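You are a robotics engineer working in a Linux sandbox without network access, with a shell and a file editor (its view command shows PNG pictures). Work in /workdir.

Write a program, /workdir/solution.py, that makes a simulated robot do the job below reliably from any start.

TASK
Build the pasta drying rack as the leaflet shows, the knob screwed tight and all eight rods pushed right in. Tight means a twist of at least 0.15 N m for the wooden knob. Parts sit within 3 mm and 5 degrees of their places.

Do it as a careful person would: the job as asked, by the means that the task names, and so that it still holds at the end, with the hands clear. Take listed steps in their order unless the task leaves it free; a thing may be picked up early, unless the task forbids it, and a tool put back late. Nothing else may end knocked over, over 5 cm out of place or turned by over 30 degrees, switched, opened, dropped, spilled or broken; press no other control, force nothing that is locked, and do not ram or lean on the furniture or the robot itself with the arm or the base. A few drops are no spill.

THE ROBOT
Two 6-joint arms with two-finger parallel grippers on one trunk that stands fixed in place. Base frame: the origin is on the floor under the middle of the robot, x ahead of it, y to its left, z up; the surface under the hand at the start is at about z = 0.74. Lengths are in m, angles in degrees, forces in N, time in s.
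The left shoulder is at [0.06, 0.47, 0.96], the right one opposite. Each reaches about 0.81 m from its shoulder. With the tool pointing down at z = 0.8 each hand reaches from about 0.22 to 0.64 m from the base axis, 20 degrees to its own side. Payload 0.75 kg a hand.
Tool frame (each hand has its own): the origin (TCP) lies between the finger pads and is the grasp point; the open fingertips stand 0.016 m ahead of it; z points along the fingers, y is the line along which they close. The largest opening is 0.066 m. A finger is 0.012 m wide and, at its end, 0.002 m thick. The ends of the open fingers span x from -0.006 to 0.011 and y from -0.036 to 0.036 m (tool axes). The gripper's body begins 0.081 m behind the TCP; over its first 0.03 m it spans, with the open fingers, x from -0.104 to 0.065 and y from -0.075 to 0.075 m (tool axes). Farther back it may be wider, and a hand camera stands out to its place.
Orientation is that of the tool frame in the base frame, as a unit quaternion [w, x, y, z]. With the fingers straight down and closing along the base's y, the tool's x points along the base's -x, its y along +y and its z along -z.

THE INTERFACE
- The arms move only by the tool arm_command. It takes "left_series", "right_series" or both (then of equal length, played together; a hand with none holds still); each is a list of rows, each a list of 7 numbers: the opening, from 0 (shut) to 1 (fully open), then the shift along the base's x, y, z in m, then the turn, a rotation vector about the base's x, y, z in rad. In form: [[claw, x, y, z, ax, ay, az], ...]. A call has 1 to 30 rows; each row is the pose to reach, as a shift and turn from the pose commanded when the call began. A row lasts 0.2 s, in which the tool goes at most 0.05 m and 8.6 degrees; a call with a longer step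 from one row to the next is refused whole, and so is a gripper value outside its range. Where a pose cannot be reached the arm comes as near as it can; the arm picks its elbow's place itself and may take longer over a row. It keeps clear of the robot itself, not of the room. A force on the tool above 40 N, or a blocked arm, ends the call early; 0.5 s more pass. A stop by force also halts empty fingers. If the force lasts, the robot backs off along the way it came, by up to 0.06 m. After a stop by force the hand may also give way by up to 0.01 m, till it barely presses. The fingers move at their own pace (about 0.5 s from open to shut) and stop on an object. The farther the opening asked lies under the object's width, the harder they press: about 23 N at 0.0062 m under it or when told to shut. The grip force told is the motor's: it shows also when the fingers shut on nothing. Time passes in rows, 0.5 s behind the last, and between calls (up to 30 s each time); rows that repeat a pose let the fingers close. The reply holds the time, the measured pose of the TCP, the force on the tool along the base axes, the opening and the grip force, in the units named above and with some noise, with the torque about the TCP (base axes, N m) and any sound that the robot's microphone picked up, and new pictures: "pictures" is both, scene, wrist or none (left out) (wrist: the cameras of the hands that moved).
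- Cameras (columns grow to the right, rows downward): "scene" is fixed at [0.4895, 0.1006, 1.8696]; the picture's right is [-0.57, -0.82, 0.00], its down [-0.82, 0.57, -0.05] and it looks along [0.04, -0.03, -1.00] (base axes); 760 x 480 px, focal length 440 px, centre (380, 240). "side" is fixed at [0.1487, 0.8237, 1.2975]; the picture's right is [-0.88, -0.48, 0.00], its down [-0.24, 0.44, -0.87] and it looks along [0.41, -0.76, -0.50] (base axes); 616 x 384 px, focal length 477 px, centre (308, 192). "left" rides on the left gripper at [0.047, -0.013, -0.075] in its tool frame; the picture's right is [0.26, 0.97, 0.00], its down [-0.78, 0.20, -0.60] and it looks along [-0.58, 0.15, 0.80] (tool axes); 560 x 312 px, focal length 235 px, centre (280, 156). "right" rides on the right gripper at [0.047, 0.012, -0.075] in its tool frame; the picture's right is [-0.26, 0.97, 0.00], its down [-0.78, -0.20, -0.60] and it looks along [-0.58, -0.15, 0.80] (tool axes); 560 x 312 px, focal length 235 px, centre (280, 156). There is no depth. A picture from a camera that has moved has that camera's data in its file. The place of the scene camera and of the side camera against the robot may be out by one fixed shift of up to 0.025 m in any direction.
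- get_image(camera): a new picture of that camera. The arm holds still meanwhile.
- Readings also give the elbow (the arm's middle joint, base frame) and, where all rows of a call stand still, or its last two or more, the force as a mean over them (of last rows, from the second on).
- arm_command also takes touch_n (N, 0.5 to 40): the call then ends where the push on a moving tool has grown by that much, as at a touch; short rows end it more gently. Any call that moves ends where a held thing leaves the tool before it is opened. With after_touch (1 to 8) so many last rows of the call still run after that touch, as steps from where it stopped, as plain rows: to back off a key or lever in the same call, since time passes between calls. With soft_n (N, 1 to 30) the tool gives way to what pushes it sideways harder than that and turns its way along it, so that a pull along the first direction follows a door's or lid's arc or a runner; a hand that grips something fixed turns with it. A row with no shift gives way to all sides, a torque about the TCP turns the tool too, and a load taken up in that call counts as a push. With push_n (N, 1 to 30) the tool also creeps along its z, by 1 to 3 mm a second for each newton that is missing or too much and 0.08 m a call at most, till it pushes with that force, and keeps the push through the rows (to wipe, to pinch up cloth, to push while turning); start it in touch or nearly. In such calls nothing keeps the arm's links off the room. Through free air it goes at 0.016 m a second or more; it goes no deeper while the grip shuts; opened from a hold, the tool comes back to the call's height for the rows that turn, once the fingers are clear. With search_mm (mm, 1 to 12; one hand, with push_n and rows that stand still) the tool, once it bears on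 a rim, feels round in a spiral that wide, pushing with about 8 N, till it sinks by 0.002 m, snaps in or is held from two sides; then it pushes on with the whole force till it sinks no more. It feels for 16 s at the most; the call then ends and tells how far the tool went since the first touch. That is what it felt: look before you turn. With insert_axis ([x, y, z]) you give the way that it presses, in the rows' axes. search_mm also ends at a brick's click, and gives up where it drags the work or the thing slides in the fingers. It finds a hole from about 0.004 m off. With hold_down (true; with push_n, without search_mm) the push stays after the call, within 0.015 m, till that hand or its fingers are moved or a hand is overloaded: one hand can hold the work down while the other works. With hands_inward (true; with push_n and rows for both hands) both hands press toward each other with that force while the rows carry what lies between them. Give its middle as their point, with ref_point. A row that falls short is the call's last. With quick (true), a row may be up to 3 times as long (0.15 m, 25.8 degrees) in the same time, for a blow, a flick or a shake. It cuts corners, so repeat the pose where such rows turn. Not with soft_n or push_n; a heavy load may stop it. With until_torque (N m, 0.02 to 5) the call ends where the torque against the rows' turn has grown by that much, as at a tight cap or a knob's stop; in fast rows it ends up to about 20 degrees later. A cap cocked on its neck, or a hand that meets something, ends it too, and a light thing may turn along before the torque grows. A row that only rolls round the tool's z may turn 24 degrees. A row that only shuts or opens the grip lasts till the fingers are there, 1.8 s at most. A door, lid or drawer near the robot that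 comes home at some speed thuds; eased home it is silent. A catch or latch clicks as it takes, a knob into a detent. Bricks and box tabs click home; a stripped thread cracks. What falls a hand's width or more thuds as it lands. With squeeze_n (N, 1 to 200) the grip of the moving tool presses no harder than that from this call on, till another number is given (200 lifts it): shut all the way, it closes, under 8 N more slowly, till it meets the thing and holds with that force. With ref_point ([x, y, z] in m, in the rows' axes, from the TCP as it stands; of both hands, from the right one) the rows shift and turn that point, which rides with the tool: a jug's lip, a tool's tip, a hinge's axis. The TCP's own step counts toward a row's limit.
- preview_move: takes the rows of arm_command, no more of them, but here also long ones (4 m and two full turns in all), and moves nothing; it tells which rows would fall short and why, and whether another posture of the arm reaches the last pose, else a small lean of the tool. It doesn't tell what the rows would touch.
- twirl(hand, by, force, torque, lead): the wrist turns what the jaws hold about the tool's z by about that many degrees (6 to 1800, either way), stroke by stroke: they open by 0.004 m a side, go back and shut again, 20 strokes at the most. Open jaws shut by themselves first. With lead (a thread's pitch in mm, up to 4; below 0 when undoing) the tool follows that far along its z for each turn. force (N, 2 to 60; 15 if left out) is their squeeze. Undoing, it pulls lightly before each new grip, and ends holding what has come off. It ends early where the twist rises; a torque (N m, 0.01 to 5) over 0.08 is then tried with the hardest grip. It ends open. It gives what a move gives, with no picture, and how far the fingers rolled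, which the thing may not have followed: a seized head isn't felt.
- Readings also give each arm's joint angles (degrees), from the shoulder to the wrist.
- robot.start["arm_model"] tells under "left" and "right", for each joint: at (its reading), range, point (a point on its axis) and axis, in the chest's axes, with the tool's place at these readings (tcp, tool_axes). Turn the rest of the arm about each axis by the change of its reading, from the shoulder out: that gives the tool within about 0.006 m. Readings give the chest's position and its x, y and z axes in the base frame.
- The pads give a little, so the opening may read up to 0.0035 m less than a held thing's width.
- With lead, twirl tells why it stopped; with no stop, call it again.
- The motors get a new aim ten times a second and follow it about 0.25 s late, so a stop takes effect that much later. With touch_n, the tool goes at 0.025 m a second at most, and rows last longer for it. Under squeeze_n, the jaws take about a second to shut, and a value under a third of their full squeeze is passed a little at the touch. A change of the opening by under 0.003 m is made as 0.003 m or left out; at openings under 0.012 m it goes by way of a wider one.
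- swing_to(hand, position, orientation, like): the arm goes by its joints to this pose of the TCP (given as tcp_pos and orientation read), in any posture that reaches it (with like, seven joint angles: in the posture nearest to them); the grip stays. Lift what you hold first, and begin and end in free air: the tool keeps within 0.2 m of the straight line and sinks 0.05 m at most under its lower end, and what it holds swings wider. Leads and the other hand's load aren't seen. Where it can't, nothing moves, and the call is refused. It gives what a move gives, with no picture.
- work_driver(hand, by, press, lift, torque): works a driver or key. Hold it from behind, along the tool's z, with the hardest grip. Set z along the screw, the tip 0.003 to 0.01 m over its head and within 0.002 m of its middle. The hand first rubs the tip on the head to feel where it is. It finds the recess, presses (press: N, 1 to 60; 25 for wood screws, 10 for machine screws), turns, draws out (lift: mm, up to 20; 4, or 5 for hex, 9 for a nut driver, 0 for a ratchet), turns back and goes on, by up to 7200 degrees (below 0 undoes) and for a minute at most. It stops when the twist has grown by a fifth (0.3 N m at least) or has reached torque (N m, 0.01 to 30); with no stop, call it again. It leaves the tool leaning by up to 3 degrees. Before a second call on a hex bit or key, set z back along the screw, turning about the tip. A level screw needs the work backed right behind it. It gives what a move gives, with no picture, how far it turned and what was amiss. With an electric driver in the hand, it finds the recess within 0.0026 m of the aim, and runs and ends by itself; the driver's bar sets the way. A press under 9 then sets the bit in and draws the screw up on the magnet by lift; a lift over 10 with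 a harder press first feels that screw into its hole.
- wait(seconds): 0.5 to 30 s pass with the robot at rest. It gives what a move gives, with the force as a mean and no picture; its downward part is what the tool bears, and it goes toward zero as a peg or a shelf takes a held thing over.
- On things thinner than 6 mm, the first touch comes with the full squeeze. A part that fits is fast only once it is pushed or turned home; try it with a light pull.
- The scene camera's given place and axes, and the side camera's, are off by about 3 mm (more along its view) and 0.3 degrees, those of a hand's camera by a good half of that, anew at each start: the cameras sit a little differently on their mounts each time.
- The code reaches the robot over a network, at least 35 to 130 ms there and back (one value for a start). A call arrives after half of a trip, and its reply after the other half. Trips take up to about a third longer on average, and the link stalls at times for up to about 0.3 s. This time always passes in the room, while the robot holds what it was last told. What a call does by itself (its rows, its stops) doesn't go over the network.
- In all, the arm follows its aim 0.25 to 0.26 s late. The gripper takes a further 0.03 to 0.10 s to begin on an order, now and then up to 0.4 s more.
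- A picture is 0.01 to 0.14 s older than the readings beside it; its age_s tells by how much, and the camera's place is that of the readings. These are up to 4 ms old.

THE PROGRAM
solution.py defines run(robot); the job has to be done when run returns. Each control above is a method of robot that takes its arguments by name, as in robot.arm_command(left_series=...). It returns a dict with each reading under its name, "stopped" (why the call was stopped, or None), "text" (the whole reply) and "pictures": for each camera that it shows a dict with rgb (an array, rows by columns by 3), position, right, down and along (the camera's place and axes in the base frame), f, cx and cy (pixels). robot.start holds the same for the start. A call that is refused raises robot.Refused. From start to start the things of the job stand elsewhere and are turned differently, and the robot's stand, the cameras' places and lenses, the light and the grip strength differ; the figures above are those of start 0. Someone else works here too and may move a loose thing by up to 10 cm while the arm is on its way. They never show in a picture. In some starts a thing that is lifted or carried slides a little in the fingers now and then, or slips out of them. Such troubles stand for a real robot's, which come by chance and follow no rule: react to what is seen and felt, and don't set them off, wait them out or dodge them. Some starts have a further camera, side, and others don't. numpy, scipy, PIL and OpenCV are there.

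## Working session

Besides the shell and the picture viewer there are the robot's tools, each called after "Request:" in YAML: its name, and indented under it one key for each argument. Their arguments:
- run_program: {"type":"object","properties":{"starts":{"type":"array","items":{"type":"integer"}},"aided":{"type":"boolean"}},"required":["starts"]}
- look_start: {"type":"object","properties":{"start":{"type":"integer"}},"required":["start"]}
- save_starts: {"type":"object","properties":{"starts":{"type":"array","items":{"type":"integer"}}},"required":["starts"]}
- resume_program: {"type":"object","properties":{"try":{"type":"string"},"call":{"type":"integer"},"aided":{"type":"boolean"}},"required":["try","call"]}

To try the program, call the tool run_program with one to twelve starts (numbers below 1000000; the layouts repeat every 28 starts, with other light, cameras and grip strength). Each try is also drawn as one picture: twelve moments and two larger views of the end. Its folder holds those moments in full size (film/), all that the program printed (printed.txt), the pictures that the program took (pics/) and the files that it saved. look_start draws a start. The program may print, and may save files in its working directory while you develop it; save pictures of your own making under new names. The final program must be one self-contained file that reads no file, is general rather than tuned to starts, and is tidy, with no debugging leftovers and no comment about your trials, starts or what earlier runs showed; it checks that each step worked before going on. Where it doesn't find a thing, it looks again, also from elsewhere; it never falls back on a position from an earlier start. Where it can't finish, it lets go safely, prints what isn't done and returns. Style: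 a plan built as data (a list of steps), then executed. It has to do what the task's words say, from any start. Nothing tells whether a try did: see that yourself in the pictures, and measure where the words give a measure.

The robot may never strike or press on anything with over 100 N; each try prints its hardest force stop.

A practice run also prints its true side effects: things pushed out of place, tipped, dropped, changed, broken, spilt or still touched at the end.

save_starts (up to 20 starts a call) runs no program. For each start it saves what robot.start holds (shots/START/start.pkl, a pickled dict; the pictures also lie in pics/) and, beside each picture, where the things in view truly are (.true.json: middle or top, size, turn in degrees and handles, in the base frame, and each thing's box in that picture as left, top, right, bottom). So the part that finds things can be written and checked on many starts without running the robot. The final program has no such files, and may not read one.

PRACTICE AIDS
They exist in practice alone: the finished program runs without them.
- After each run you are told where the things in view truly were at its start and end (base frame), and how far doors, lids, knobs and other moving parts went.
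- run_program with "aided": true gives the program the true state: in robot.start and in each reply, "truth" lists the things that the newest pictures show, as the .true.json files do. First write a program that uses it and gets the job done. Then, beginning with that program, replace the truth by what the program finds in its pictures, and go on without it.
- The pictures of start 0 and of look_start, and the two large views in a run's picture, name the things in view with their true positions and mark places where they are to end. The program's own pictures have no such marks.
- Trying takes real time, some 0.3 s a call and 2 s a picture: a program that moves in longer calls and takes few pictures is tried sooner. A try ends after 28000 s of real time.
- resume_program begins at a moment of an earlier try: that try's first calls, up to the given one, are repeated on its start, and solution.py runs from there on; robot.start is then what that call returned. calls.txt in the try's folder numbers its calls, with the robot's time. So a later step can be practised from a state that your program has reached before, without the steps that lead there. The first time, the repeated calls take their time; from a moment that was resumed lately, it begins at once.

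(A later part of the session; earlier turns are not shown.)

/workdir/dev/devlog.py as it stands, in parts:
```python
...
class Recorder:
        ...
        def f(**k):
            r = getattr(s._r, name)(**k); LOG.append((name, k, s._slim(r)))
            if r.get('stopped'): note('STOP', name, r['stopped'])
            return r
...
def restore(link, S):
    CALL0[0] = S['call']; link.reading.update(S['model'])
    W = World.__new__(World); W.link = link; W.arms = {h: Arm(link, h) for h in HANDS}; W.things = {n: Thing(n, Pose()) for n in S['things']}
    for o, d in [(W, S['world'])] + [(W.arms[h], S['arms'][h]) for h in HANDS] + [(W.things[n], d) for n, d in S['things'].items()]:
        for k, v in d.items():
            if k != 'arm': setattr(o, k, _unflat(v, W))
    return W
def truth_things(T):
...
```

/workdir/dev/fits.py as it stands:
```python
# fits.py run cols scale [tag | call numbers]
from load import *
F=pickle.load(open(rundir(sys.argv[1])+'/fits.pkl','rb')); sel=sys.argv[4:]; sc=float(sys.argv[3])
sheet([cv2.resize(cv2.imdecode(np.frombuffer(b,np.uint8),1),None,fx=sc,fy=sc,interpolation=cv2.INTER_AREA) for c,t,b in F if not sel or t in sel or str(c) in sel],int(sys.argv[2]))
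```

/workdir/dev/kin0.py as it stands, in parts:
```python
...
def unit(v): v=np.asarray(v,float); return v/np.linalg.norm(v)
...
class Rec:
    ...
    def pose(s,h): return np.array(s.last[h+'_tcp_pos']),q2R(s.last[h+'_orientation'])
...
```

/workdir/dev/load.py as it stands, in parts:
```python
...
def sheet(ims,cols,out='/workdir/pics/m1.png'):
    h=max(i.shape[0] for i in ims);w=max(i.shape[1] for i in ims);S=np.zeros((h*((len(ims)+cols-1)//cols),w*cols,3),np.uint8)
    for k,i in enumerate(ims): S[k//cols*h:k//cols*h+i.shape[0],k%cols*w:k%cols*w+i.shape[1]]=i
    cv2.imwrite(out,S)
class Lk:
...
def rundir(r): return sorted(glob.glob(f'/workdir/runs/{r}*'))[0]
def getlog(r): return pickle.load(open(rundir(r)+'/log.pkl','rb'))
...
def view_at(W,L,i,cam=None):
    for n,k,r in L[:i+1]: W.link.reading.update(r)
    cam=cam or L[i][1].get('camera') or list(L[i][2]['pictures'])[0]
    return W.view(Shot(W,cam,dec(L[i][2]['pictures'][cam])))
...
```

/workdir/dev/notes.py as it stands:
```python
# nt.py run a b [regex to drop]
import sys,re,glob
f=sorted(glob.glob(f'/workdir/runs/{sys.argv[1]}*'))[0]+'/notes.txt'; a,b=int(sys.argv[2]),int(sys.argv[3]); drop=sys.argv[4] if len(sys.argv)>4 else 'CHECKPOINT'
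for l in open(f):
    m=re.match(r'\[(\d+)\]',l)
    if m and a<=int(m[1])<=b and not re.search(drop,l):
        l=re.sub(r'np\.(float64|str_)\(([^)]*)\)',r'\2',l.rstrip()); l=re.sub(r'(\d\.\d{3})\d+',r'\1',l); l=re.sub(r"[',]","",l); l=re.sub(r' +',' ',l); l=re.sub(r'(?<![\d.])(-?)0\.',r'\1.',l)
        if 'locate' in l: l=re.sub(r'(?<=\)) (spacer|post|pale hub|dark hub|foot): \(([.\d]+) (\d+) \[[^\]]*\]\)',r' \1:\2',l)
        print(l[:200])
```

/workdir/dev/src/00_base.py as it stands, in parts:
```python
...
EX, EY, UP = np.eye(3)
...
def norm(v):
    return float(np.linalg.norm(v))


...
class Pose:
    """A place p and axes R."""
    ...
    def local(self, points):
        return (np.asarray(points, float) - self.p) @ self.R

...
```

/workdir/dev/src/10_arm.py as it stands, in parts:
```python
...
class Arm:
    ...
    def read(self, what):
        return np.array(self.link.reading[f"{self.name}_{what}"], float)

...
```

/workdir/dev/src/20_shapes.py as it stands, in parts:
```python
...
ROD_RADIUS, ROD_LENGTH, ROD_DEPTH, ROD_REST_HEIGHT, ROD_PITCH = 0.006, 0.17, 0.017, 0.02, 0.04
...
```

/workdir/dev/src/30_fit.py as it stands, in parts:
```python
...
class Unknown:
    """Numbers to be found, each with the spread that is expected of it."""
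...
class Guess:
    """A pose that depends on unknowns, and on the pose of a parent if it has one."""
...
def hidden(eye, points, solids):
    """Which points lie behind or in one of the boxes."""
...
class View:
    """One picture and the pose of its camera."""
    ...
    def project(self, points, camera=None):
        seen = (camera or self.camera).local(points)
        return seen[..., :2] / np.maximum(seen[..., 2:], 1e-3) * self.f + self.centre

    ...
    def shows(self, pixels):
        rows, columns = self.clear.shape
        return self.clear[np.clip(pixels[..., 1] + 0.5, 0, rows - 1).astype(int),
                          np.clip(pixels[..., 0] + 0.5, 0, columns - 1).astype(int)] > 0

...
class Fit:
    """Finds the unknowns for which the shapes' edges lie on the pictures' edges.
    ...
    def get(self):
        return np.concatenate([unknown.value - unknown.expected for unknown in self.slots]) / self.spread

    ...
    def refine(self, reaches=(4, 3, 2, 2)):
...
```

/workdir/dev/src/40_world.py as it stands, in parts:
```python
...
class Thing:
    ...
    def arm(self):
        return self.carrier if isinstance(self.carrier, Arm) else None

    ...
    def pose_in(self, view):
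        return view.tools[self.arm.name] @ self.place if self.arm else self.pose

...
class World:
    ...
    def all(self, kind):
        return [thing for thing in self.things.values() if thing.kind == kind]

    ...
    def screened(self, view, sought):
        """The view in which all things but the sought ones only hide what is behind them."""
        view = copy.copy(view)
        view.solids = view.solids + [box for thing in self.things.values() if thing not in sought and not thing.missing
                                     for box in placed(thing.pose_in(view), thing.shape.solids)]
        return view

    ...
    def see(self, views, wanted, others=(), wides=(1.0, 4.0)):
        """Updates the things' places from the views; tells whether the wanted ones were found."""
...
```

View /workdir/pics/m1.png

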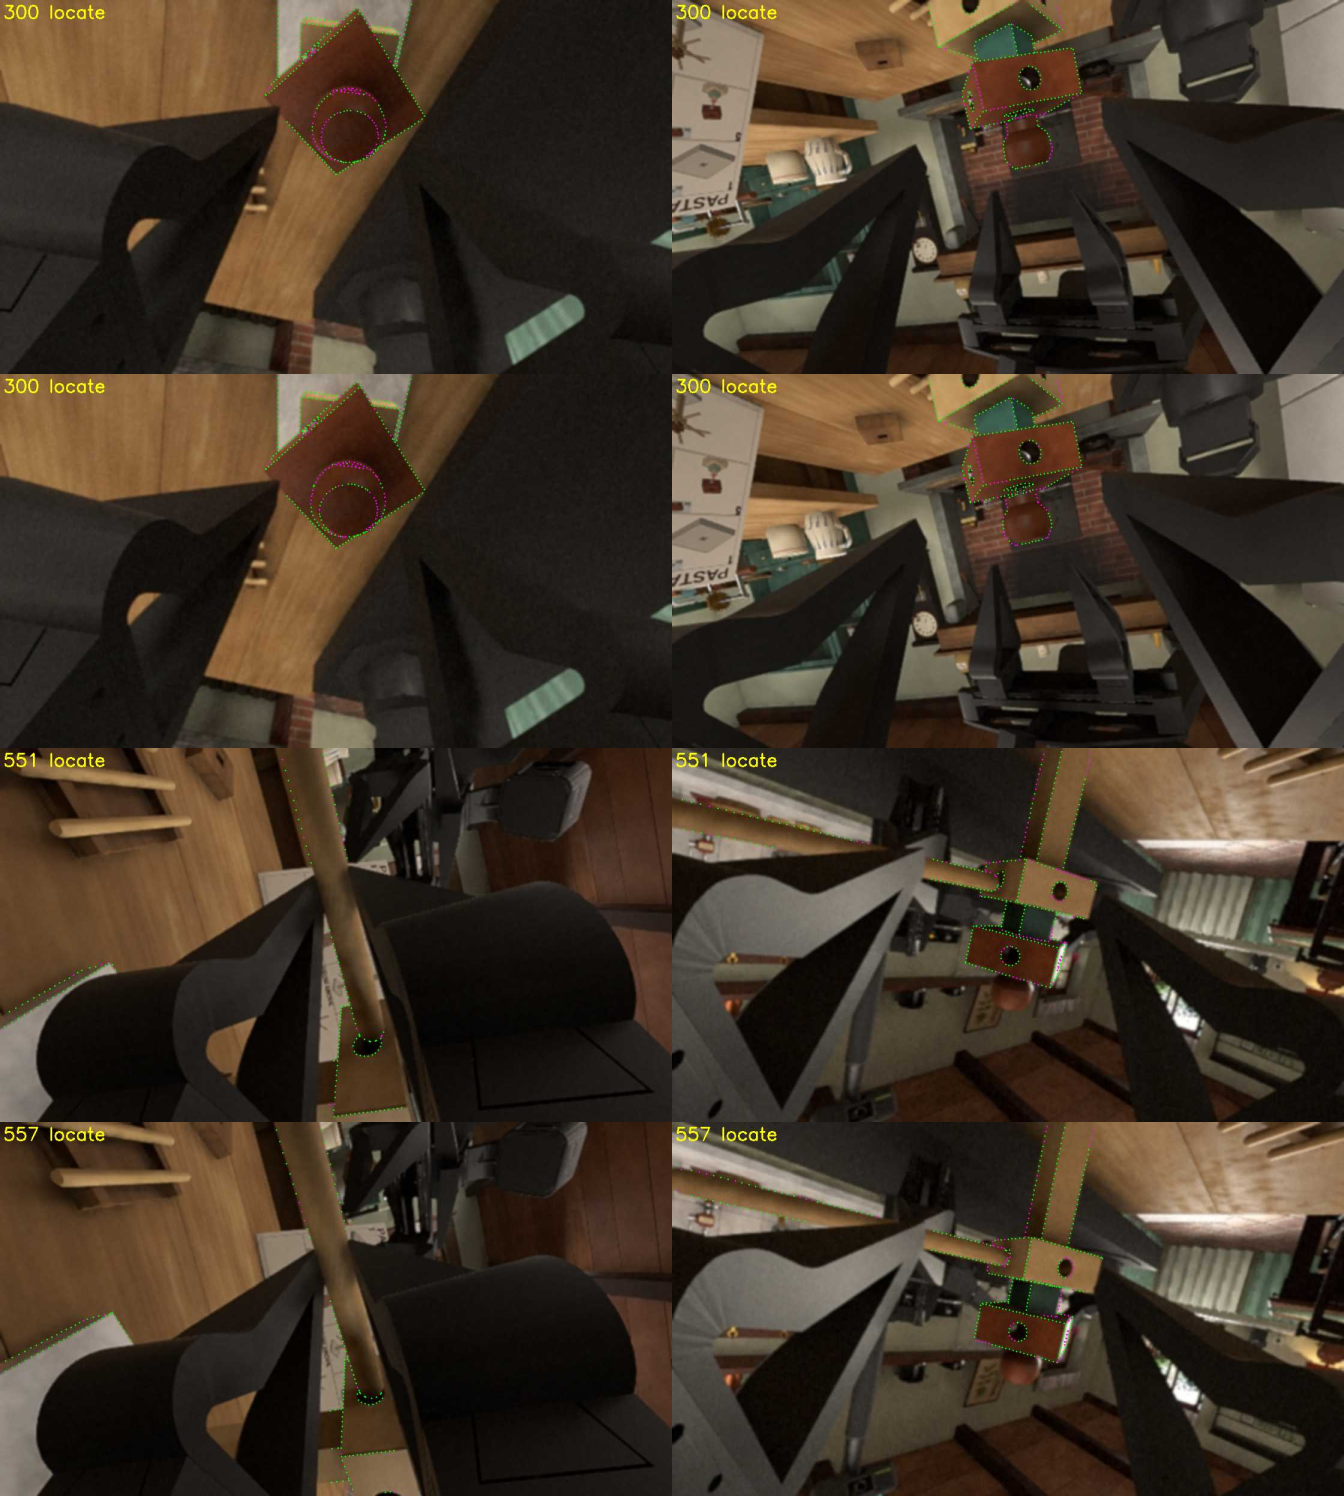

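```bash
cd /workdir; cat dev/pics.py; cat > dev/zoom.py <<'EOF'
# zoom.py run cols scale call:index:x0,y0,x1,y1 ...  (crop of kept fit overlays, in 560x312 px coordinates)
from load import *
F=pickle.load(open(rundir(sys.argv[1])+'/fits.pkl','rb')); sc=float(sys.argv[3]); ims=[]
for a in sys.argv[4:]:
    c,i,b=a.split(':'); x0,y0,x1,y1=[2*int(v) for v in b.split(',')]
    im=cv2.imdecode(np.frombuffer([f for f in F if f[0]==int(c)][int(i)][2],np.uint8),1)[y0:y1,x0:x1]
    ims.append(cv2.resize((255*(im/255.)**.7).astype(np.uint8),None,fx=sc/2,fy=sc/2,interpolation=cv2.INTER_CUBIC))
sheet(ims,int(sys.argv[2]))
EOF
python3 dev/zoom.py 031_start125 4 4 523:0:265,190,345,300 526:0:265,190,345,300 551:0:265,190,345,300 557:0:265,190,345,300 523:1:230,70,310,150 526:1:230,70,310,150 551:1:230,70,310,150 557:1:230,70,310,150
```

```text
# pics.py run cols scale call[:camera][:x0,y0,x1,y1]...
from load import *
L=getlog(sys.argv[1]); sc=float(sys.argv[3]); ims=[]
for a in sys.argv[4:]:
    a=a.split(':'); P=L[int(a[0])][2]['pictures']
    for c,p in P.items():
        if len(a)>1 and a[1] and a[1]!=c: continue
        im=dec(p)['rgb'][...,::-1]
        if len(a)>2: x0,y0,x1,y1=map(int,a[2].split(',')); im=im[y0:y1,x0:x1]
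        im=cv2.resize(im,None,fx=sc,fy=sc,interpolation=cv2.INTER_CUBIC if sc>1 else cv2.INTER_AREA); cv2.putText(im,f'{a[0]} {c}',(5,18),0,.6,(0,255,255),2); ims.append(im)
sheet(ims,int(sys.argv[2]))
```

View /workdir/pics/m1.png

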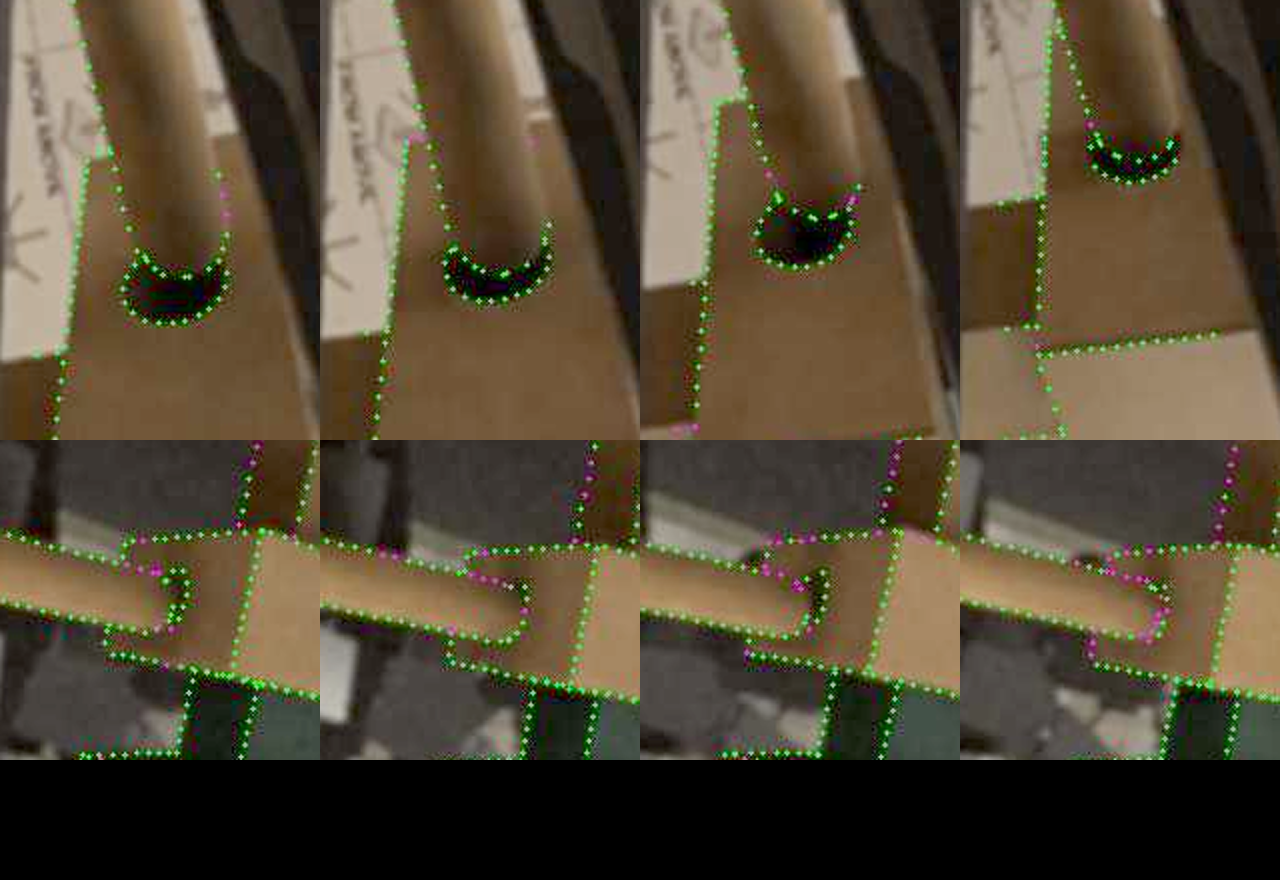

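```bash
cd /workdir; for s in 112 113 114 115 117 118 119 120 121 122 125 135; do echo $s $(grep -E '\] (fetch|shift)' runs/031_start$s/notes.txt | awk '{ if ($2=="shift") printf "SHIFT-%s ", $3; else {n=($3=="rod"||$4=="hub")?5:4; printf "%s:%s%s ", substr($3,1,2), $n, substr($(n+1),1,1)} }'); done; python3 dev/notes.py 031_start115 490 565 'CHECKP|review|locate' | cut -c1-200
```

```text
112 po:2.6l SHIFT-pale pa:0.2l sp:0.4r da:0.0l kn:3.1r SHIFT-knob SHIFT-knob SHIFT-knob
113 po:0.0l pa:0.3r sp:0.0r da:0.1l kn:0.6r ro:0.0l ro:0.0r ro:0.1l ro:0.1r ro:0.0l ro:0.0r ro:0.1l ro:0.0r
114 po:0.6l pa:0.1l sp:1.3r da:0.0l kn:5.8r ro:0.1l ro:0.0r ro:1.6l ro:1.8r
115 po:0.0l pa:0.2r sp:0.2r da:0.0l kn:0.6r ro:0.0l ro:0.0r
117 po:1.6l pa:0.0r sp:1.5r da:3.3l kn:1.5r ro:0.0l ro:0.0r ro:0.0l ro:0.1r ro:0.0l ro:0.0r ro:0.0l ro:0.0r
118 po:0.1l pa:0.9r sp:0.2r da:9.9l da:1.8l
119 po:0.0l pa:0.8r sp:0.0r da:0.3l kn:1.2r ro:0.0l ro:0.0r ro:0.0l ro:0.0r ro:0.0l ro:0.0r ro:0.0l ro:0.0r
120 po:0.0l pa:0.0r sp:1.8r da:0.2l kn:1.0r ro:0.0l ro:0.0r ro:0.0l ro:0.3r ro:0.0l ro:0.0r ro:0.0l ro:0.0r
121 po:0.0l pa:0.8r sp:0.4r da:3.4l kn:0.7r ro:0.0l ro:0.0r ro:0.0l ro:0.0r ro:0.1l ro:0.0r ro:0.1l ro:0.0r
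122 po:2.7l pa:0.0r sp:0.3r da:0.4l kn:0.0r ro:0.0l ro:0.0r ro:0.1l ro:0.0r ro:0.0l ro:0.0r ro:0.1l ro:0.0r
125 po:0.0l SHIFT-pale pa:0.2l sp:1.1r da:0.0l kn:7.4r kn:8.6r ro:3.1r
135 po:0.0l pa:1.7r sp:0.1r sp:1.0r da:2.3l kn:1.0r ro:0.0l ro:0.0r ro:0.0l ro:0.0r ro:0.0l ro:0.0r ro:0.0l ro:0.0r
[491] gauge rod 4 .79 .24 98.7
[491] shortfall rod 4 [.77 .07 2.41] True ([.271 -.016 .939] -47.0 87) ([.335 -.091 .942] -138.0 0)
[491] STEP push rod 2 into the pale hub 1014.6 148
[491] fetch rod 5 .0 right [ -7.88 . -23.64] 10
[495] settle 0 [-.43 -.86 -1.56]
[501] settle 2 [ 1.53 -.24 .56]
[503] closed rod 5 10.5 22.7 [.22 1.27 .14] ([.526 -.274 .76] -80.0 90)
[507] vantage left 4.3
[512] misfit 25.2 5.8 1.6
[517] settle 2 [-.04 -1.94 -.19]
[519] misfit 6.6 .3 .5
[522] enter 0 True 6.9 .6 .1 4.9 ([.393 -.156 .947] 43.0 88) ([.33 -.085 .882] -138.0 3)
[525] enter 1 True 6.6 .6 -.0 4.5 ([.393 -.157 .947] 42.0 88) ([.33 -.085 .882] -138.0 3)
[528] enter 2 True 6.5 .4 .1 4.3 ([.392 -.157 .947] 42.0 88) ([.33 -.085 .882] -138.0 3)
[531] misfit 1.8 1.2 1.6
[535] settle 1 [-.95 1.79 -.49]
[537] misfit 1.6 1.1 .8
[539] settle 0 [-.71 -.05 -.35]
[541] misfit -.2 1.1 .8
[544] enter 0 True -.3 .5 .4 .9 ([.394 -.161 .946] 42.0 88) ([.331 -.088 .88] -138.0 2)
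[547] enter 1 True -.8 .4 .3 .5 ([.394 -.161 .945] 42.0 89) ([.331 -.088 .88] -138.0 2)
[550] enter 2 True -.3 .4 .2 1.8 ([.394 -.16 .945] 42.0 89) ([.331 -.088 .881] -138.0 2)
[553] misfit -.8 1.2 .7
[559] settle 2 [-.17 -1.81 -.36]
[563] TROUBLE the rod 5 and its place are not both to be seen
```

```bash
cd /workdir; python3 dev/notes.py 031_start115 493 523 'CHECKP|review|settle' | cut -c1-200; python3 dev/fits.py 031_start115 2 0.55 502 505 512 519
```

```text
[494] locate [right] 1.5 {rod 5: (.92 75 [2.0 1.0 .6 .0 -.1 .2]) rod 6: (.86 54 [-.6 .7 .3 -.0 .0 .3]) rod 7: (.92 58 [-.6 3.2 -.2 -.0 .0 .3]) rod 8: (.88 67 [.1 -.5 .3 .0 -.0 -.6])}
[496] locate [right] 1.5 {rod 5: (.93 75 [.8 .9 .5 .0 -.0 .0]) rod 6: (.88 47 [1.9 1.6 .5 .0 -.0 .1]) rod 7: (.83 46 [-.2 1.3 -.4 -.0 -.0 .1]) rod 8: (.9 47 [-.2 1.3 .2 .0 -.0 -.1])}
[502] locate [right] .7 {rod 5: (.93 79 [1.1 .6 .3 .0 -.2 .1]) rod 6: (.86 41 [.4 .8 .2 .0 -.1 .1]) rod 7: (.61 24 [-.2 .8 -.5 -.0 .0 .1]) rod 8: (.97 25 [-.1 .3 .1 .0 -.0 -.1])}
[503] closed rod 5 10.5 22.7 [.22 1.27 .14] ([.526 -.274 .76] -80.0 90)
[505] locate [right] 1.0 {rod 5: (.88 40 [-.2 .8 .9 .0 -.4 .1])}
[507] vantage left 4.3
[512] locate [right left] 1 {rod 5: (.64 81 [-1.0 -.1 .9 .0 .6 .2]) pale hub:.76 spacer:.85 dark hub:.74 post:.73 foot:.86}
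[512] misfit 25.2 5.8 1.6
[519] locate [right left] 1 {rod 5: (.65 101 [-1.1 -.0 .8 .0 .1 .2]) pale hub:.79 spacer:.86 dark hub:.77 post:.69 foot:.93}
[519] misfit 6.6 .3 .5
[522] locate [right left] 2.0 {rod 5: (.65 100 [-.0 -.1 .0 .0 -.5 .0]) pale hub:.78 spacer:.86 dark hub:.74 post:.75 foot:.87}
[522] enter 0 True 6.9 .6 .1 4.9 ([.393 -.156 .947] 43.0 88) ([.33 -.085 .882] -138.0 3)
```

View /workdir/pics/m1.png

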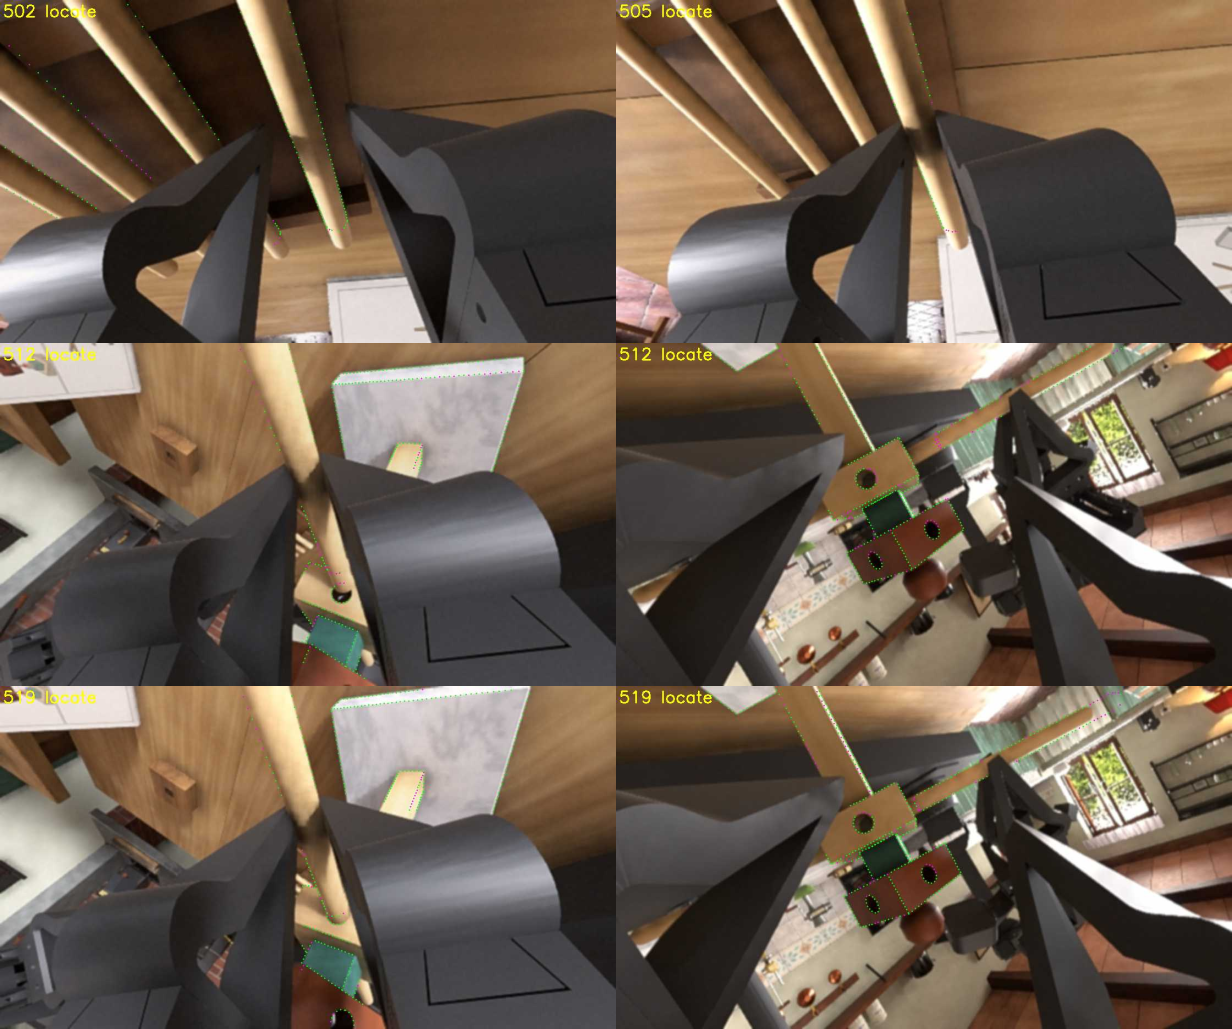

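```bash
cd /workdir; cat > dev/t19.py <<'EOF'
exec(open('/workdir/dev/load.py').read())
for d in sorted(glob.glob('/workdir/runs/031*')):
    r=d.split('/')[-1]; S=pickle.load(open(d+'/states.pkl','rb')); L=getlog(r); out=[]; held=[]
    for c,s in S.items():
        if s['tag']=='find the parts' or s['tag'].startswith('rod'):
            W=restore(Lk(L[0][2]),{**s,'call':c})
            for n,k,x in L[:c+1]: W.link.reading.update(x)
            T=[np.array(t['centre']) for t in (L[0][2] if s['tag'][0]=='f' else L[c][2]).get('truth',[]) if t['name']=='rod']
            for rod in W.all('rod'):
                if s['tag'][0]=='f' or s['tag']==rod.name+' picked':
                    e=rod.pose.local(min(T,key=lambda p:norm(p-rod.pose.p)))[2]*1e3 if T else 99
                    (out if s['tag'][0]=='f' else held).append(int(round(e)))
    print(r,out,held)
EOF
python3 dev/t19.py; grep -E 'survey|adjust' runs/031_start115/notes.txt | cut -c1-330
```

```text
031_start112 [5, 5, 5, 5, -2, -3, -3, -2] []
031_start113 [-6, -6, -6, -6, 4, 6, 7, 8] [-5, 3, -7, 6, -7, 7, -8, 6]
031_start114 [-8, -8, -7, -6, -1, -1, 1, 2] [-6, 0, -9, 2, 1, 1, 1]
031_start115 [2, 3, 3, 4, -23, -16, -17, -15] [5, -19, -3, -3, -3]
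031_start117 [8, 8, 9, 9, 0, 6, 7, 7] [7, 6, 8, 7, 9, 6, 10, 0]
031_start118 [9, 9, 9, 9, -8, -8, -8, -8] []
031_start119 [-6, -6, -6, -5, 3, 1, 2, 1] [-5, -1, 6, -6, 3, -4, -1, -5, -7]
031_start120 [-1, 0, 1, 1, -10, -9, -7, -8] [3, -8, 4, -8, 3, -9, 2, -9]
031_start121 [-2, -2, -2, 0, 8, 9, 9, 9] [-2, 7, -3, 7, -6, 7, -4, 9]
031_start122 [-3, -2, -3, -3, 2, 2, 2, 2] [-3, 3, -3, 3, -3, 5, -4, 0]
031_start125 [3, 3, 3, 3, -4, -5, -5, -4] [-4, 0, 0, 0]
031_start135 [-4, -4, -3, -2, -10, -9, -10, -9] [-6, -7, -2, -11, 0, -11, -2, -10]
[6] survey leaflet 1.07 [ 0.72 -0.06  0.74] 0
[6] survey foot 1.78 [0.57 0.01 0.74] -46
[6] survey rods on rest 1.47 [0.4  0.25 0.74] 179
[6] survey rods on rest 1.13 [ 0.52 -0.34  0.74] -169
[6] survey spacer 1.76 [ 0.4  -0.16  0.74] -123
[6] survey dark hub 1.67 [0.46 0.46 0.74] 107
[6] survey knob 1.55 [ 0.7  -0.49  0.74] -17
[6] survey pale hub 1.75 [ 0.5  -0.15  0.74] 173
[6] survey post in holder 1.56 [0.64 0.24 0.74] 5
[23] adjust {'knob': 0.73, 'spacer': 0.86, 'rod 7': 0.57, 'rod 1': 0.89, 'rod 4': 0.63, 'post': 0.86, 'holder': 0.7, 'rod 2': 0.85, 'rod 6': 0.67, 'rod 3': 0.79, 'foot': 0.79, 'pale hub': 0.76, 'rod 5': 0.51, 'rod 8': 0.85, 'dark hub': 0.69} {'left': ([-0.42, 0.02, -0.15, 1.14, 0.21, 1.76], [-0.2, 0.2, 0.2]), 'right': ([0.0, 0.0
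[40] adjust {'knob': 0.67, 'spacer': 0.88, 'rod 7': 0.69, 'rod 1': 0.89, 'rod 4': 0.69, 'post': 0.86, 'holder': 0.7, 'rod 2': 0.82, 'rod 6': 0.65, 'rod 3': 0.78, 'foot': 0.81, 'pale hub': 0.75, 'rod 5': 0.6, 'rod 8': 0.55, 'dark hub': 0.67} {'left': ([-0.56, -0.17, -0.03, 1.14, 0.2, 1.75], [1.4, 0.6, -0.7]), 'right': ([0.21, 0.4
[40] adjust {'knob': 0.69, 'spacer': 0.87, 'rod 7': 0.71, 'rod 1': 0.9, 'rod 4': 0.7, 'post': 0.86, 'holder': 0.69, 'rod 2': 0.83, 'rod 6': 0.65, 'rod 3': 0.79, 'foot': 0.81, 'pale hub': 0.76, 'rod 5': 0.61, 'rod 8': 0.53, 'dark hub': 0.66} {'left': ([-0.62, -0.14, -0.09, 1.14, 0.21, 1.72], [2.7, 0.4, -0.9]), 'right': ([0.19, 0.
```

```bash
cd /workdir; cat > dev/t19.py <<'EOF'
exec(open('/workdir/dev/load.py').read())
for d in sorted(glob.glob('/workdir/runs/031*')):
    r=d.split('/')[-1]; S=pickle.load(open(d+'/states.pkl','rb')); L=getlog(r)
    c=[c for c,s in S.items() if s['tag']=='find the parts'][0]
    W=restore(Lk(L[0][2]),{**S[c],'call':c}); T=truth_things([t for t in L[0][2]['truth'] if t['name']!='leaflet'])
    print(r,{n:((W.things[n].pose.p-T[n].p)[:2]*1e3).round().astype(int).tolist() for n in('foot','post','pale hub','dark hub','knob') if n in T},[((rod.pose.p-min((T[k].p for k in T if k[:3]=='rod'),key=lambda p:norm(p-rod.pose.p)))[:2]*1e3).round().astype(int).tolist() for rod in W.all('rod')[::3]])
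EOF
python3 dev/t19.py | tr -d "',"
```

```text
031_start112 {foot: [-5 -4] post: [-5 -2] pale hub: [-5 -3] dark hub: [-5 -3] knob: [-5 -2]} [[-5 -3] [-5 -3] [-5 -4]]
031_start113 {foot: [-7 2] post: [-7 3] pale hub: [-6 3] dark hub: [-7 3] knob: [-8 4]} [[-7 3] [-7 3] [-8 -2]]
031_start114 {foot: [-4 7] post: [-6 13] pale hub: [-4 10] dark hub: [-8 10] knob: [0 9]} [[-7 8] [-5 8] [0 4]]
031_start115 {foot: [5 2] post: [3 3] pale hub: [6 0] dark hub: [2 2] knob: [7 2]} [[2 1] [4 1] [-16 -5]]
031_start117 {foot: [-8 -1] post: [-8 1] pale hub: [-7 -1] dark hub: [-9 0] knob: [-7 0]} [[-9 -1] [-9 -1] [-7 -1]]
031_start118 {foot: [-8 -1] post: [-7 1] pale hub: [-8 -1] dark hub: [-8 1] knob: [-9 0]} [[-9 0] [-9 0] [-8 -1]]
031_start119 {foot: [-2 -5] post: [-2 -6] pale hub: [0 -6] dark hub: [-3 -5] knob: [-1 -6]} [[-3 -6] [-2 -6] [-2 -7]]
031_start120 {foot: [4 2] post: [1 5] pale hub: [10 0] dark hub: [-1 5] knob: [11 3]} [[-1 2] [1 2] [9 -4]]
031_start121 {foot: [5 7] post: [3 8] pale hub: [6 9] dark hub: [3 10] knob: [8 9]} [[-2 8] [0 7] [8 6]]
031_start122 {foot: [2 1] post: [3 0] pale hub: [3 -1] dark hub: [3 0] knob: [2 -3]} [[3 2] [3 2] [2 -4]]
031_start125 {foot: [3 3] post: [2 3] pale hub: [4 3] dark hub: [1 3] knob: [3 5]} [[2 2] [2 2] [4 2]]
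031_start135 {foot: [8 1] post: [6 4] pale hub: [11 3] dark hub: [8 4] knob: [11 4]} [[6 2] [4 3] [10 -1]]
```

```bash
cd /workdir; cat > dev/t20.py <<'EOF'
exec(open('/workdir/dev/load.py').read())
def note(*a): pass
def keep_fit(*a): pass
def profile(W,views,rod,gap=3):
    out=[]; views=[W.screened(v,[rod]) for v in views]
    for offset in np.arange(-.03,.031,.003):
        along=Unknown([.002])
        fit=Fit([(v,Guess(v.camera),[(rod.name,rod.shape,Guess(rod.pose_in(v)@Pose(offset*UP),terms=[(along,np.eye(6)[:,2:3])]))]) for v in views]).refine((3,2))
        out.append((fit.score,offset+along.value[0]))
    return np.array(out)
RES=[]
for r in sys.argv[1:]:
    d=rundir('031_start'+r); S=pickle.load(open(d+'/states.pkl','rb')); L=getlog('031_start'+r); cs=sorted(S)
    for a,c in zip(cs,cs[1:]):
        if not(S[c]['tag'].startswith('rod') and not S[a]['tag'].startswith('rod')): continue
        W=restore(Lk(L[0][2]),{**S[a],'call':a}); name=S[c]['tag'][:5]; rod=W.things[name]
        W2=restore(Lk(L[0][2]),{**S[c],'call':c}); h=W2.things[name].arm.name
        ii=[i for i in range(a+1,c) if L[i][0]=='get_image' and L[i][1]['camera']==h][-3:]
        row=[]
        for k,i in enumerate(ii):
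            v=view_at(W,L,i); beside=[o for o in W.all('rod') if o is not rod and o.carrier is None and norm(o.pose.p-rod.pose.p)<.15]
            W.see([v],[rod],beside,(1.5,4)); row.append(profile(W,[v],rod))
        rod=W2.things[name]; v=view_at(W2,L,c); row.append(profile(W2,[v],rod))
        j=[i for i in range(c+1,c+15) if L[i][0]=='get_image' and L[i+1][0]=='get_image'][0]
        vs=[view_at(W2,L,j),view_at(W2,L,j+1)]
        W2.see(vs,[rod,W2.things['pale hub']],[W2.things[n] for n in('spacer','dark hub')],(1,4)); row.append(profile(W2,vs,rod))
        RES.append((r,name,row))
        f=lambda p:(lambda b:f"{p[b,1]*1e3:+.0f}({p[b,0]-p[np.abs(p[:,1])<.002,0].max(initial=p[10,0]):.0f}/{p[b,0]-p[np.abs(p[:,1]-p[b,1])>.005,0].max():.0f})")(p[:,0].argmax())
        print(r,name,*map(f,row),flush=True)
pickle.dump(RES,open(f'/tmp/prof{sys.argv[1]}.pkl','wb'))
EOF
export OMP_NUM_THREADS=1; time (python3 dev/t20.py 115 114 113 125 > /tmp/o1 & python3 dev/t20.py 119 117 135 > /tmp/o2; wait); cat /tmp/o1 /tmp/o2
```

```text
115 rod 4 -0(0/3) +0(0/3) -0(0/5) +0(0/0) +11(0/0)
115 rod 5 -31(18/7) -28(20/8) -25(16/2) -21(8/3) -22(24/6)
114 rod 4 -0(0/0) +0(0/2) +0(0/3) -0(0/2) +0(0/6)
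114 rod 8 -29(3/2) -17(1/0) -15(3/1) -15(3/2) -0(0/5)
114 rod 3 +0(0/7) -0(0/4) +0(0/4) -0(0/2) -0(0/7)
114 rod 7 -0(0/5) -0(0/6) +0(0/6) -0(0/3) -0(0/2)
113 rod 4 -0(0/4) -0(0/3) +0(0/3) +0(0/2) +0(0/5)
113 rod 8 +0(0/4) +0(0/3) +0(0/5) -0(0/0) -0(0/1)
113 rod 3 +0(0/4) +0(0/8) -0(0/4) +0(0/2) -0(0/8)
113 rod 5 -3(1/5) -0(0/6) -0(0/3) -0(0/1) -0(0/1)
113 rod 2 +0(0/4) +0(0/6) +0(0/5) +0(0/1) -0(0/2)
113 rod 7 +0(0/3) -0(0/4) -0(0/6) +0(0/3) +23(1/1)
113 rod 1 -0(0/4) +0(0/3) -0(0/3) +0(0/1) -0(0/3)
113 rod 6 -0(0/1) -0(0/3) +0(0/3) -5(5/2) -0(0/6)
125 rod 8 +0(0/3) -0(0/5) -0(0/5) -0(0/7) -0(0/7)
119 rod 4 -0(0/3) +0(0/5) +0(0/5) -5(0/0) +0(0/5)
119 rod 5 +0(0/5) +0(0/3) -0(0/7) -0(0/1) -11(2/1)
119 rod 3 +0(0/3) -0(0/4) +0(0/3) -3(0/0) +0(0/8)
119 rod 6 -0(0/1) -0(0/3) -0(0/5) +9(1/1) +0(0/6)
119 rod 2 -0(0/1) +0(0/2) -0(0/3) +2(1/2) -0(0/4)
119 rod 7 +0(0/5) +0(0/6) +0(0/6) -0(0/1) -0(0/9)
119 rod 1 -0(0/2) -0(0/4) -0(0/3) -0(0/1) +0(0/13)
119 rod 8 +0(0/6) +0(0/3) +0(0/4) -9(2/0) -10(12/5)
117 rod 1 +0(0/1) -0(0/3) +0(0/3) -0(0/4) +0(0/3)
117 rod 8 +0(0/3) +6(1/1) -0(0/1) -0(0/1) -0(0/0)
117 rod 2 +0(0/2) -0(0/4) +0(0/3) +0(0/1) +0(0/8)
117 rod 7 -0(0/0) +0(0/3) -0(0/4) +0(0/1) +0(0/10)
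117 rod 3 +0(0/4) -0(0/3) -0(0/5) +3(0/1) -1(0/5)
117 rod 6 +17(0/0) +30(3/2) -0(0/1) -0(0/2) +0(0/6)
117 rod 4 -0(0/1) +0(0/1) +0(0/5) -0(0/1) +0(0/9)
117 rod 5 +9(4/1) +24(8/4) +18(7/1) -0(0/0) +0(0/1)
135 rod 1 -0(0/1) +0(0/5) -0(0/5) -25(1/0) -0(0/3)
135 rod 8 -0(0/2) -0(0/2) +3(1/2) +12(0/0) +0(0/6)
135 rod 2 +0(0/4) -0(0/4) +0(0/6) -0(0/3) +0(0/4)
135 rod 7 +0(0/2) +0(0/4) +0(0/2) -15(0/0) -0(0/4)
135 rod 3 +0(0/5) -0(0/5) -0(0/7) +0(0/3) +0(0/11)
135 rod 6 +0(0/4) +0(0/2) +0(0/3) -0(0/1) -20(1/1)
135 rod 4 -0(0/4) +0(0/5) -0(0/4) -0(0/3) +0(0/13)
135 rod 5 +0(0/3) +0(0/3) -0(0/4) +0(0/2) -27(5/1)
real	1m10.731s
user	1m53.829s
sys	0m0.613s
```

```bash
cd /workdir; cat > dev/t21.py <<'EOF'
# collect (views, rod poses) cases for the axial measure
exec(open('/workdir/dev/load.py').read())
def note(*a): pass
def keep_fit(*a): pass
def pack(W,views,rod):
    out=[]
    for v in views:
        s=W.screened(v,[rod]); P=rod.pose_in(v)
        out.append(dict(png=v.png,f=v.f,centre=v.centre,cam=(v.camera.p,v.camera.R),clear=np.packbits(v.clear),solids=[(a.p,a.R,h) for a,h in s.solids],pose=(P.p,P.R),name=v.name))
    return out
def va(W,L,i):
    v=view_at(W,L,i); v.png=L[i][2]['pictures'][v.name]['png']; return v
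RES=[]
for r in sys.argv[1:]:
    d=rundir('031_start'+r); S=pickle.load(open(d+'/states.pkl','rb')); L=getlog('031_start'+r); cs=sorted(S)
    for a,c in zip(cs,cs[1:]):
        if not(S[c]['tag'].startswith('rod') and not S[a]['tag'].startswith('rod')): continue
        W=restore(Lk(L[0][2]),{**S[a],'call':a}); name=S[c]['tag'][:5]; rod=W.things[name]
        W2=restore(Lk(L[0][2]),{**S[c],'call':c}); h=W2.things[name].arm.name
        ii=[i for i in range(a+1,c) if L[i][0]=='get_image' and L[i][1]['camera']==h][-3:]
        for k,i in enumerate(ii):
            v=va(W,L,i); beside=[o for o in W.all('rod') if o is not rod and o.carrier is None and norm(o.pose.p-rod.pose.p)<.15]
            W.see([v],[rod],beside,(1.5,4)); RES.append((r,name,k,i,pack(W,[v],rod)))
        rod=W2.things[name]; v=va(W2,L,c); RES.append((r,name,3,c,pack(W2,[v],rod)))
        jj=[i for i in range(c+1,c+22) if L[i][0]=='get_image' and L[i+1][0]=='get_image'][:2]
        for k,j in enumerate(jj):
            vs=[va(W2,L,j),va(W2,L,j+1)]
            W2.see(vs,[rod,W2.things['pale hub']],[W2.things[n] for n in('spacer','dark hub')],(1,4)); RES.append((r,name,4+k,j,pack(W2,vs,rod)))
pickle.dump(RES,open(f'/workdir/dev/ax{sys.argv[1]}.pkl','wb'))
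EOF
export OMP_NUM_THREADS=1; time (python3 dev/t21.py 115 114 113 125 120 121 & python3 dev/t21.py 119 117 135 122; wait); ls -la dev/ax*.pkl
cat > dev/ax.py <<'EOF'
exec(open('/workdir/dev/load.py').read())
CASES=pickle.load(open('/workdir/dev/ax115.pkl','rb'))+pickle.load(open('/workdir/dev/ax119.pkl','rb'))
def unpack(d):
    v=View(dict(rgb=cv2.imdecode(np.frombuffer(d['png'],np.uint8),1),f=d['f'],cx=d['centre'][0]+.5,cy=d['centre'][1]+.5),Pose(*d['cam']))
    v.clear=np.unpackbits(d['clear'])[:v.clear.size].reshape(v.clear.shape); v.solids=[(Pose(p,R),h) for p,R,h in d['solids']]
    return v,Pose(*d['pose'])
def strip(v,P,ss,us):
    c=P(np.outer(ss,UP)); side=unit(np.cross(P.R[:,2],c-v.camera.p))
    pts=c[:,None]+side[:,None]*us[:,None]*ROD_RADIUS; px=v.project(pts).astype(np.float32)
    im=cv2.remap(v.image,px[...,0],px[...,1],cv2.INTER_LINEAR,borderMode=cv2.BORDER_REPLICATE)
    ok=v.shows(px)&(v.camera.local(pts)[...,2]>.015)&~hidden(v.camera.p,pts.reshape(-1,3),v.solids).reshape(pts.shape[:2])
    return im,ok
EOF
cat > /tmp/a.py <<'EOF'
exec(open('/workdir/dev/ax.py').read())
sel=[('115','rod 5'),('114','rod 8'),('117','rod 5'),('119','rod 8'),('135','rod 5'),('119','rod 5')]
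ims=[]
for r,n,k,i,vs in CASES:
    if (r,n) in sel and k in(0,2,3,4):
        for d in vs:
            v,P=unpack(d); im,ok=strip(v,P,np.arange(-.125,.125,.0004),np.linspace(-2.2,2.2,56))
            im=im.transpose(1,0,2)[...,::-1].copy(); im[~ok.T]=im[~ok.T]*.3+(90,0,0); im=im.astype(np.uint8)
            for s in(-.085,.085): x=int((s+.125)/.0004); im[:6,x]=im[-6:,x]=(0,255,0)
            cv2.putText(im,f'{r} {n} {k} {d["name"]}',(250,12),0,.45,(0,255,255),1); ims.append(np.pad(im,((0,3),(0,6),(0,0))))
sheet(ims,2)
EOF
python3 /tmp/a.py
```

```text
-rw-r--r-- 1 agent agent 16554254 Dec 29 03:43 dev/ax115.pkl
-rw-r--r-- 1 agent agent 18666332 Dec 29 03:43 dev/ax119.pkl
real	1m32.828s
user	2m58.598s
sys	0m0.896s
```

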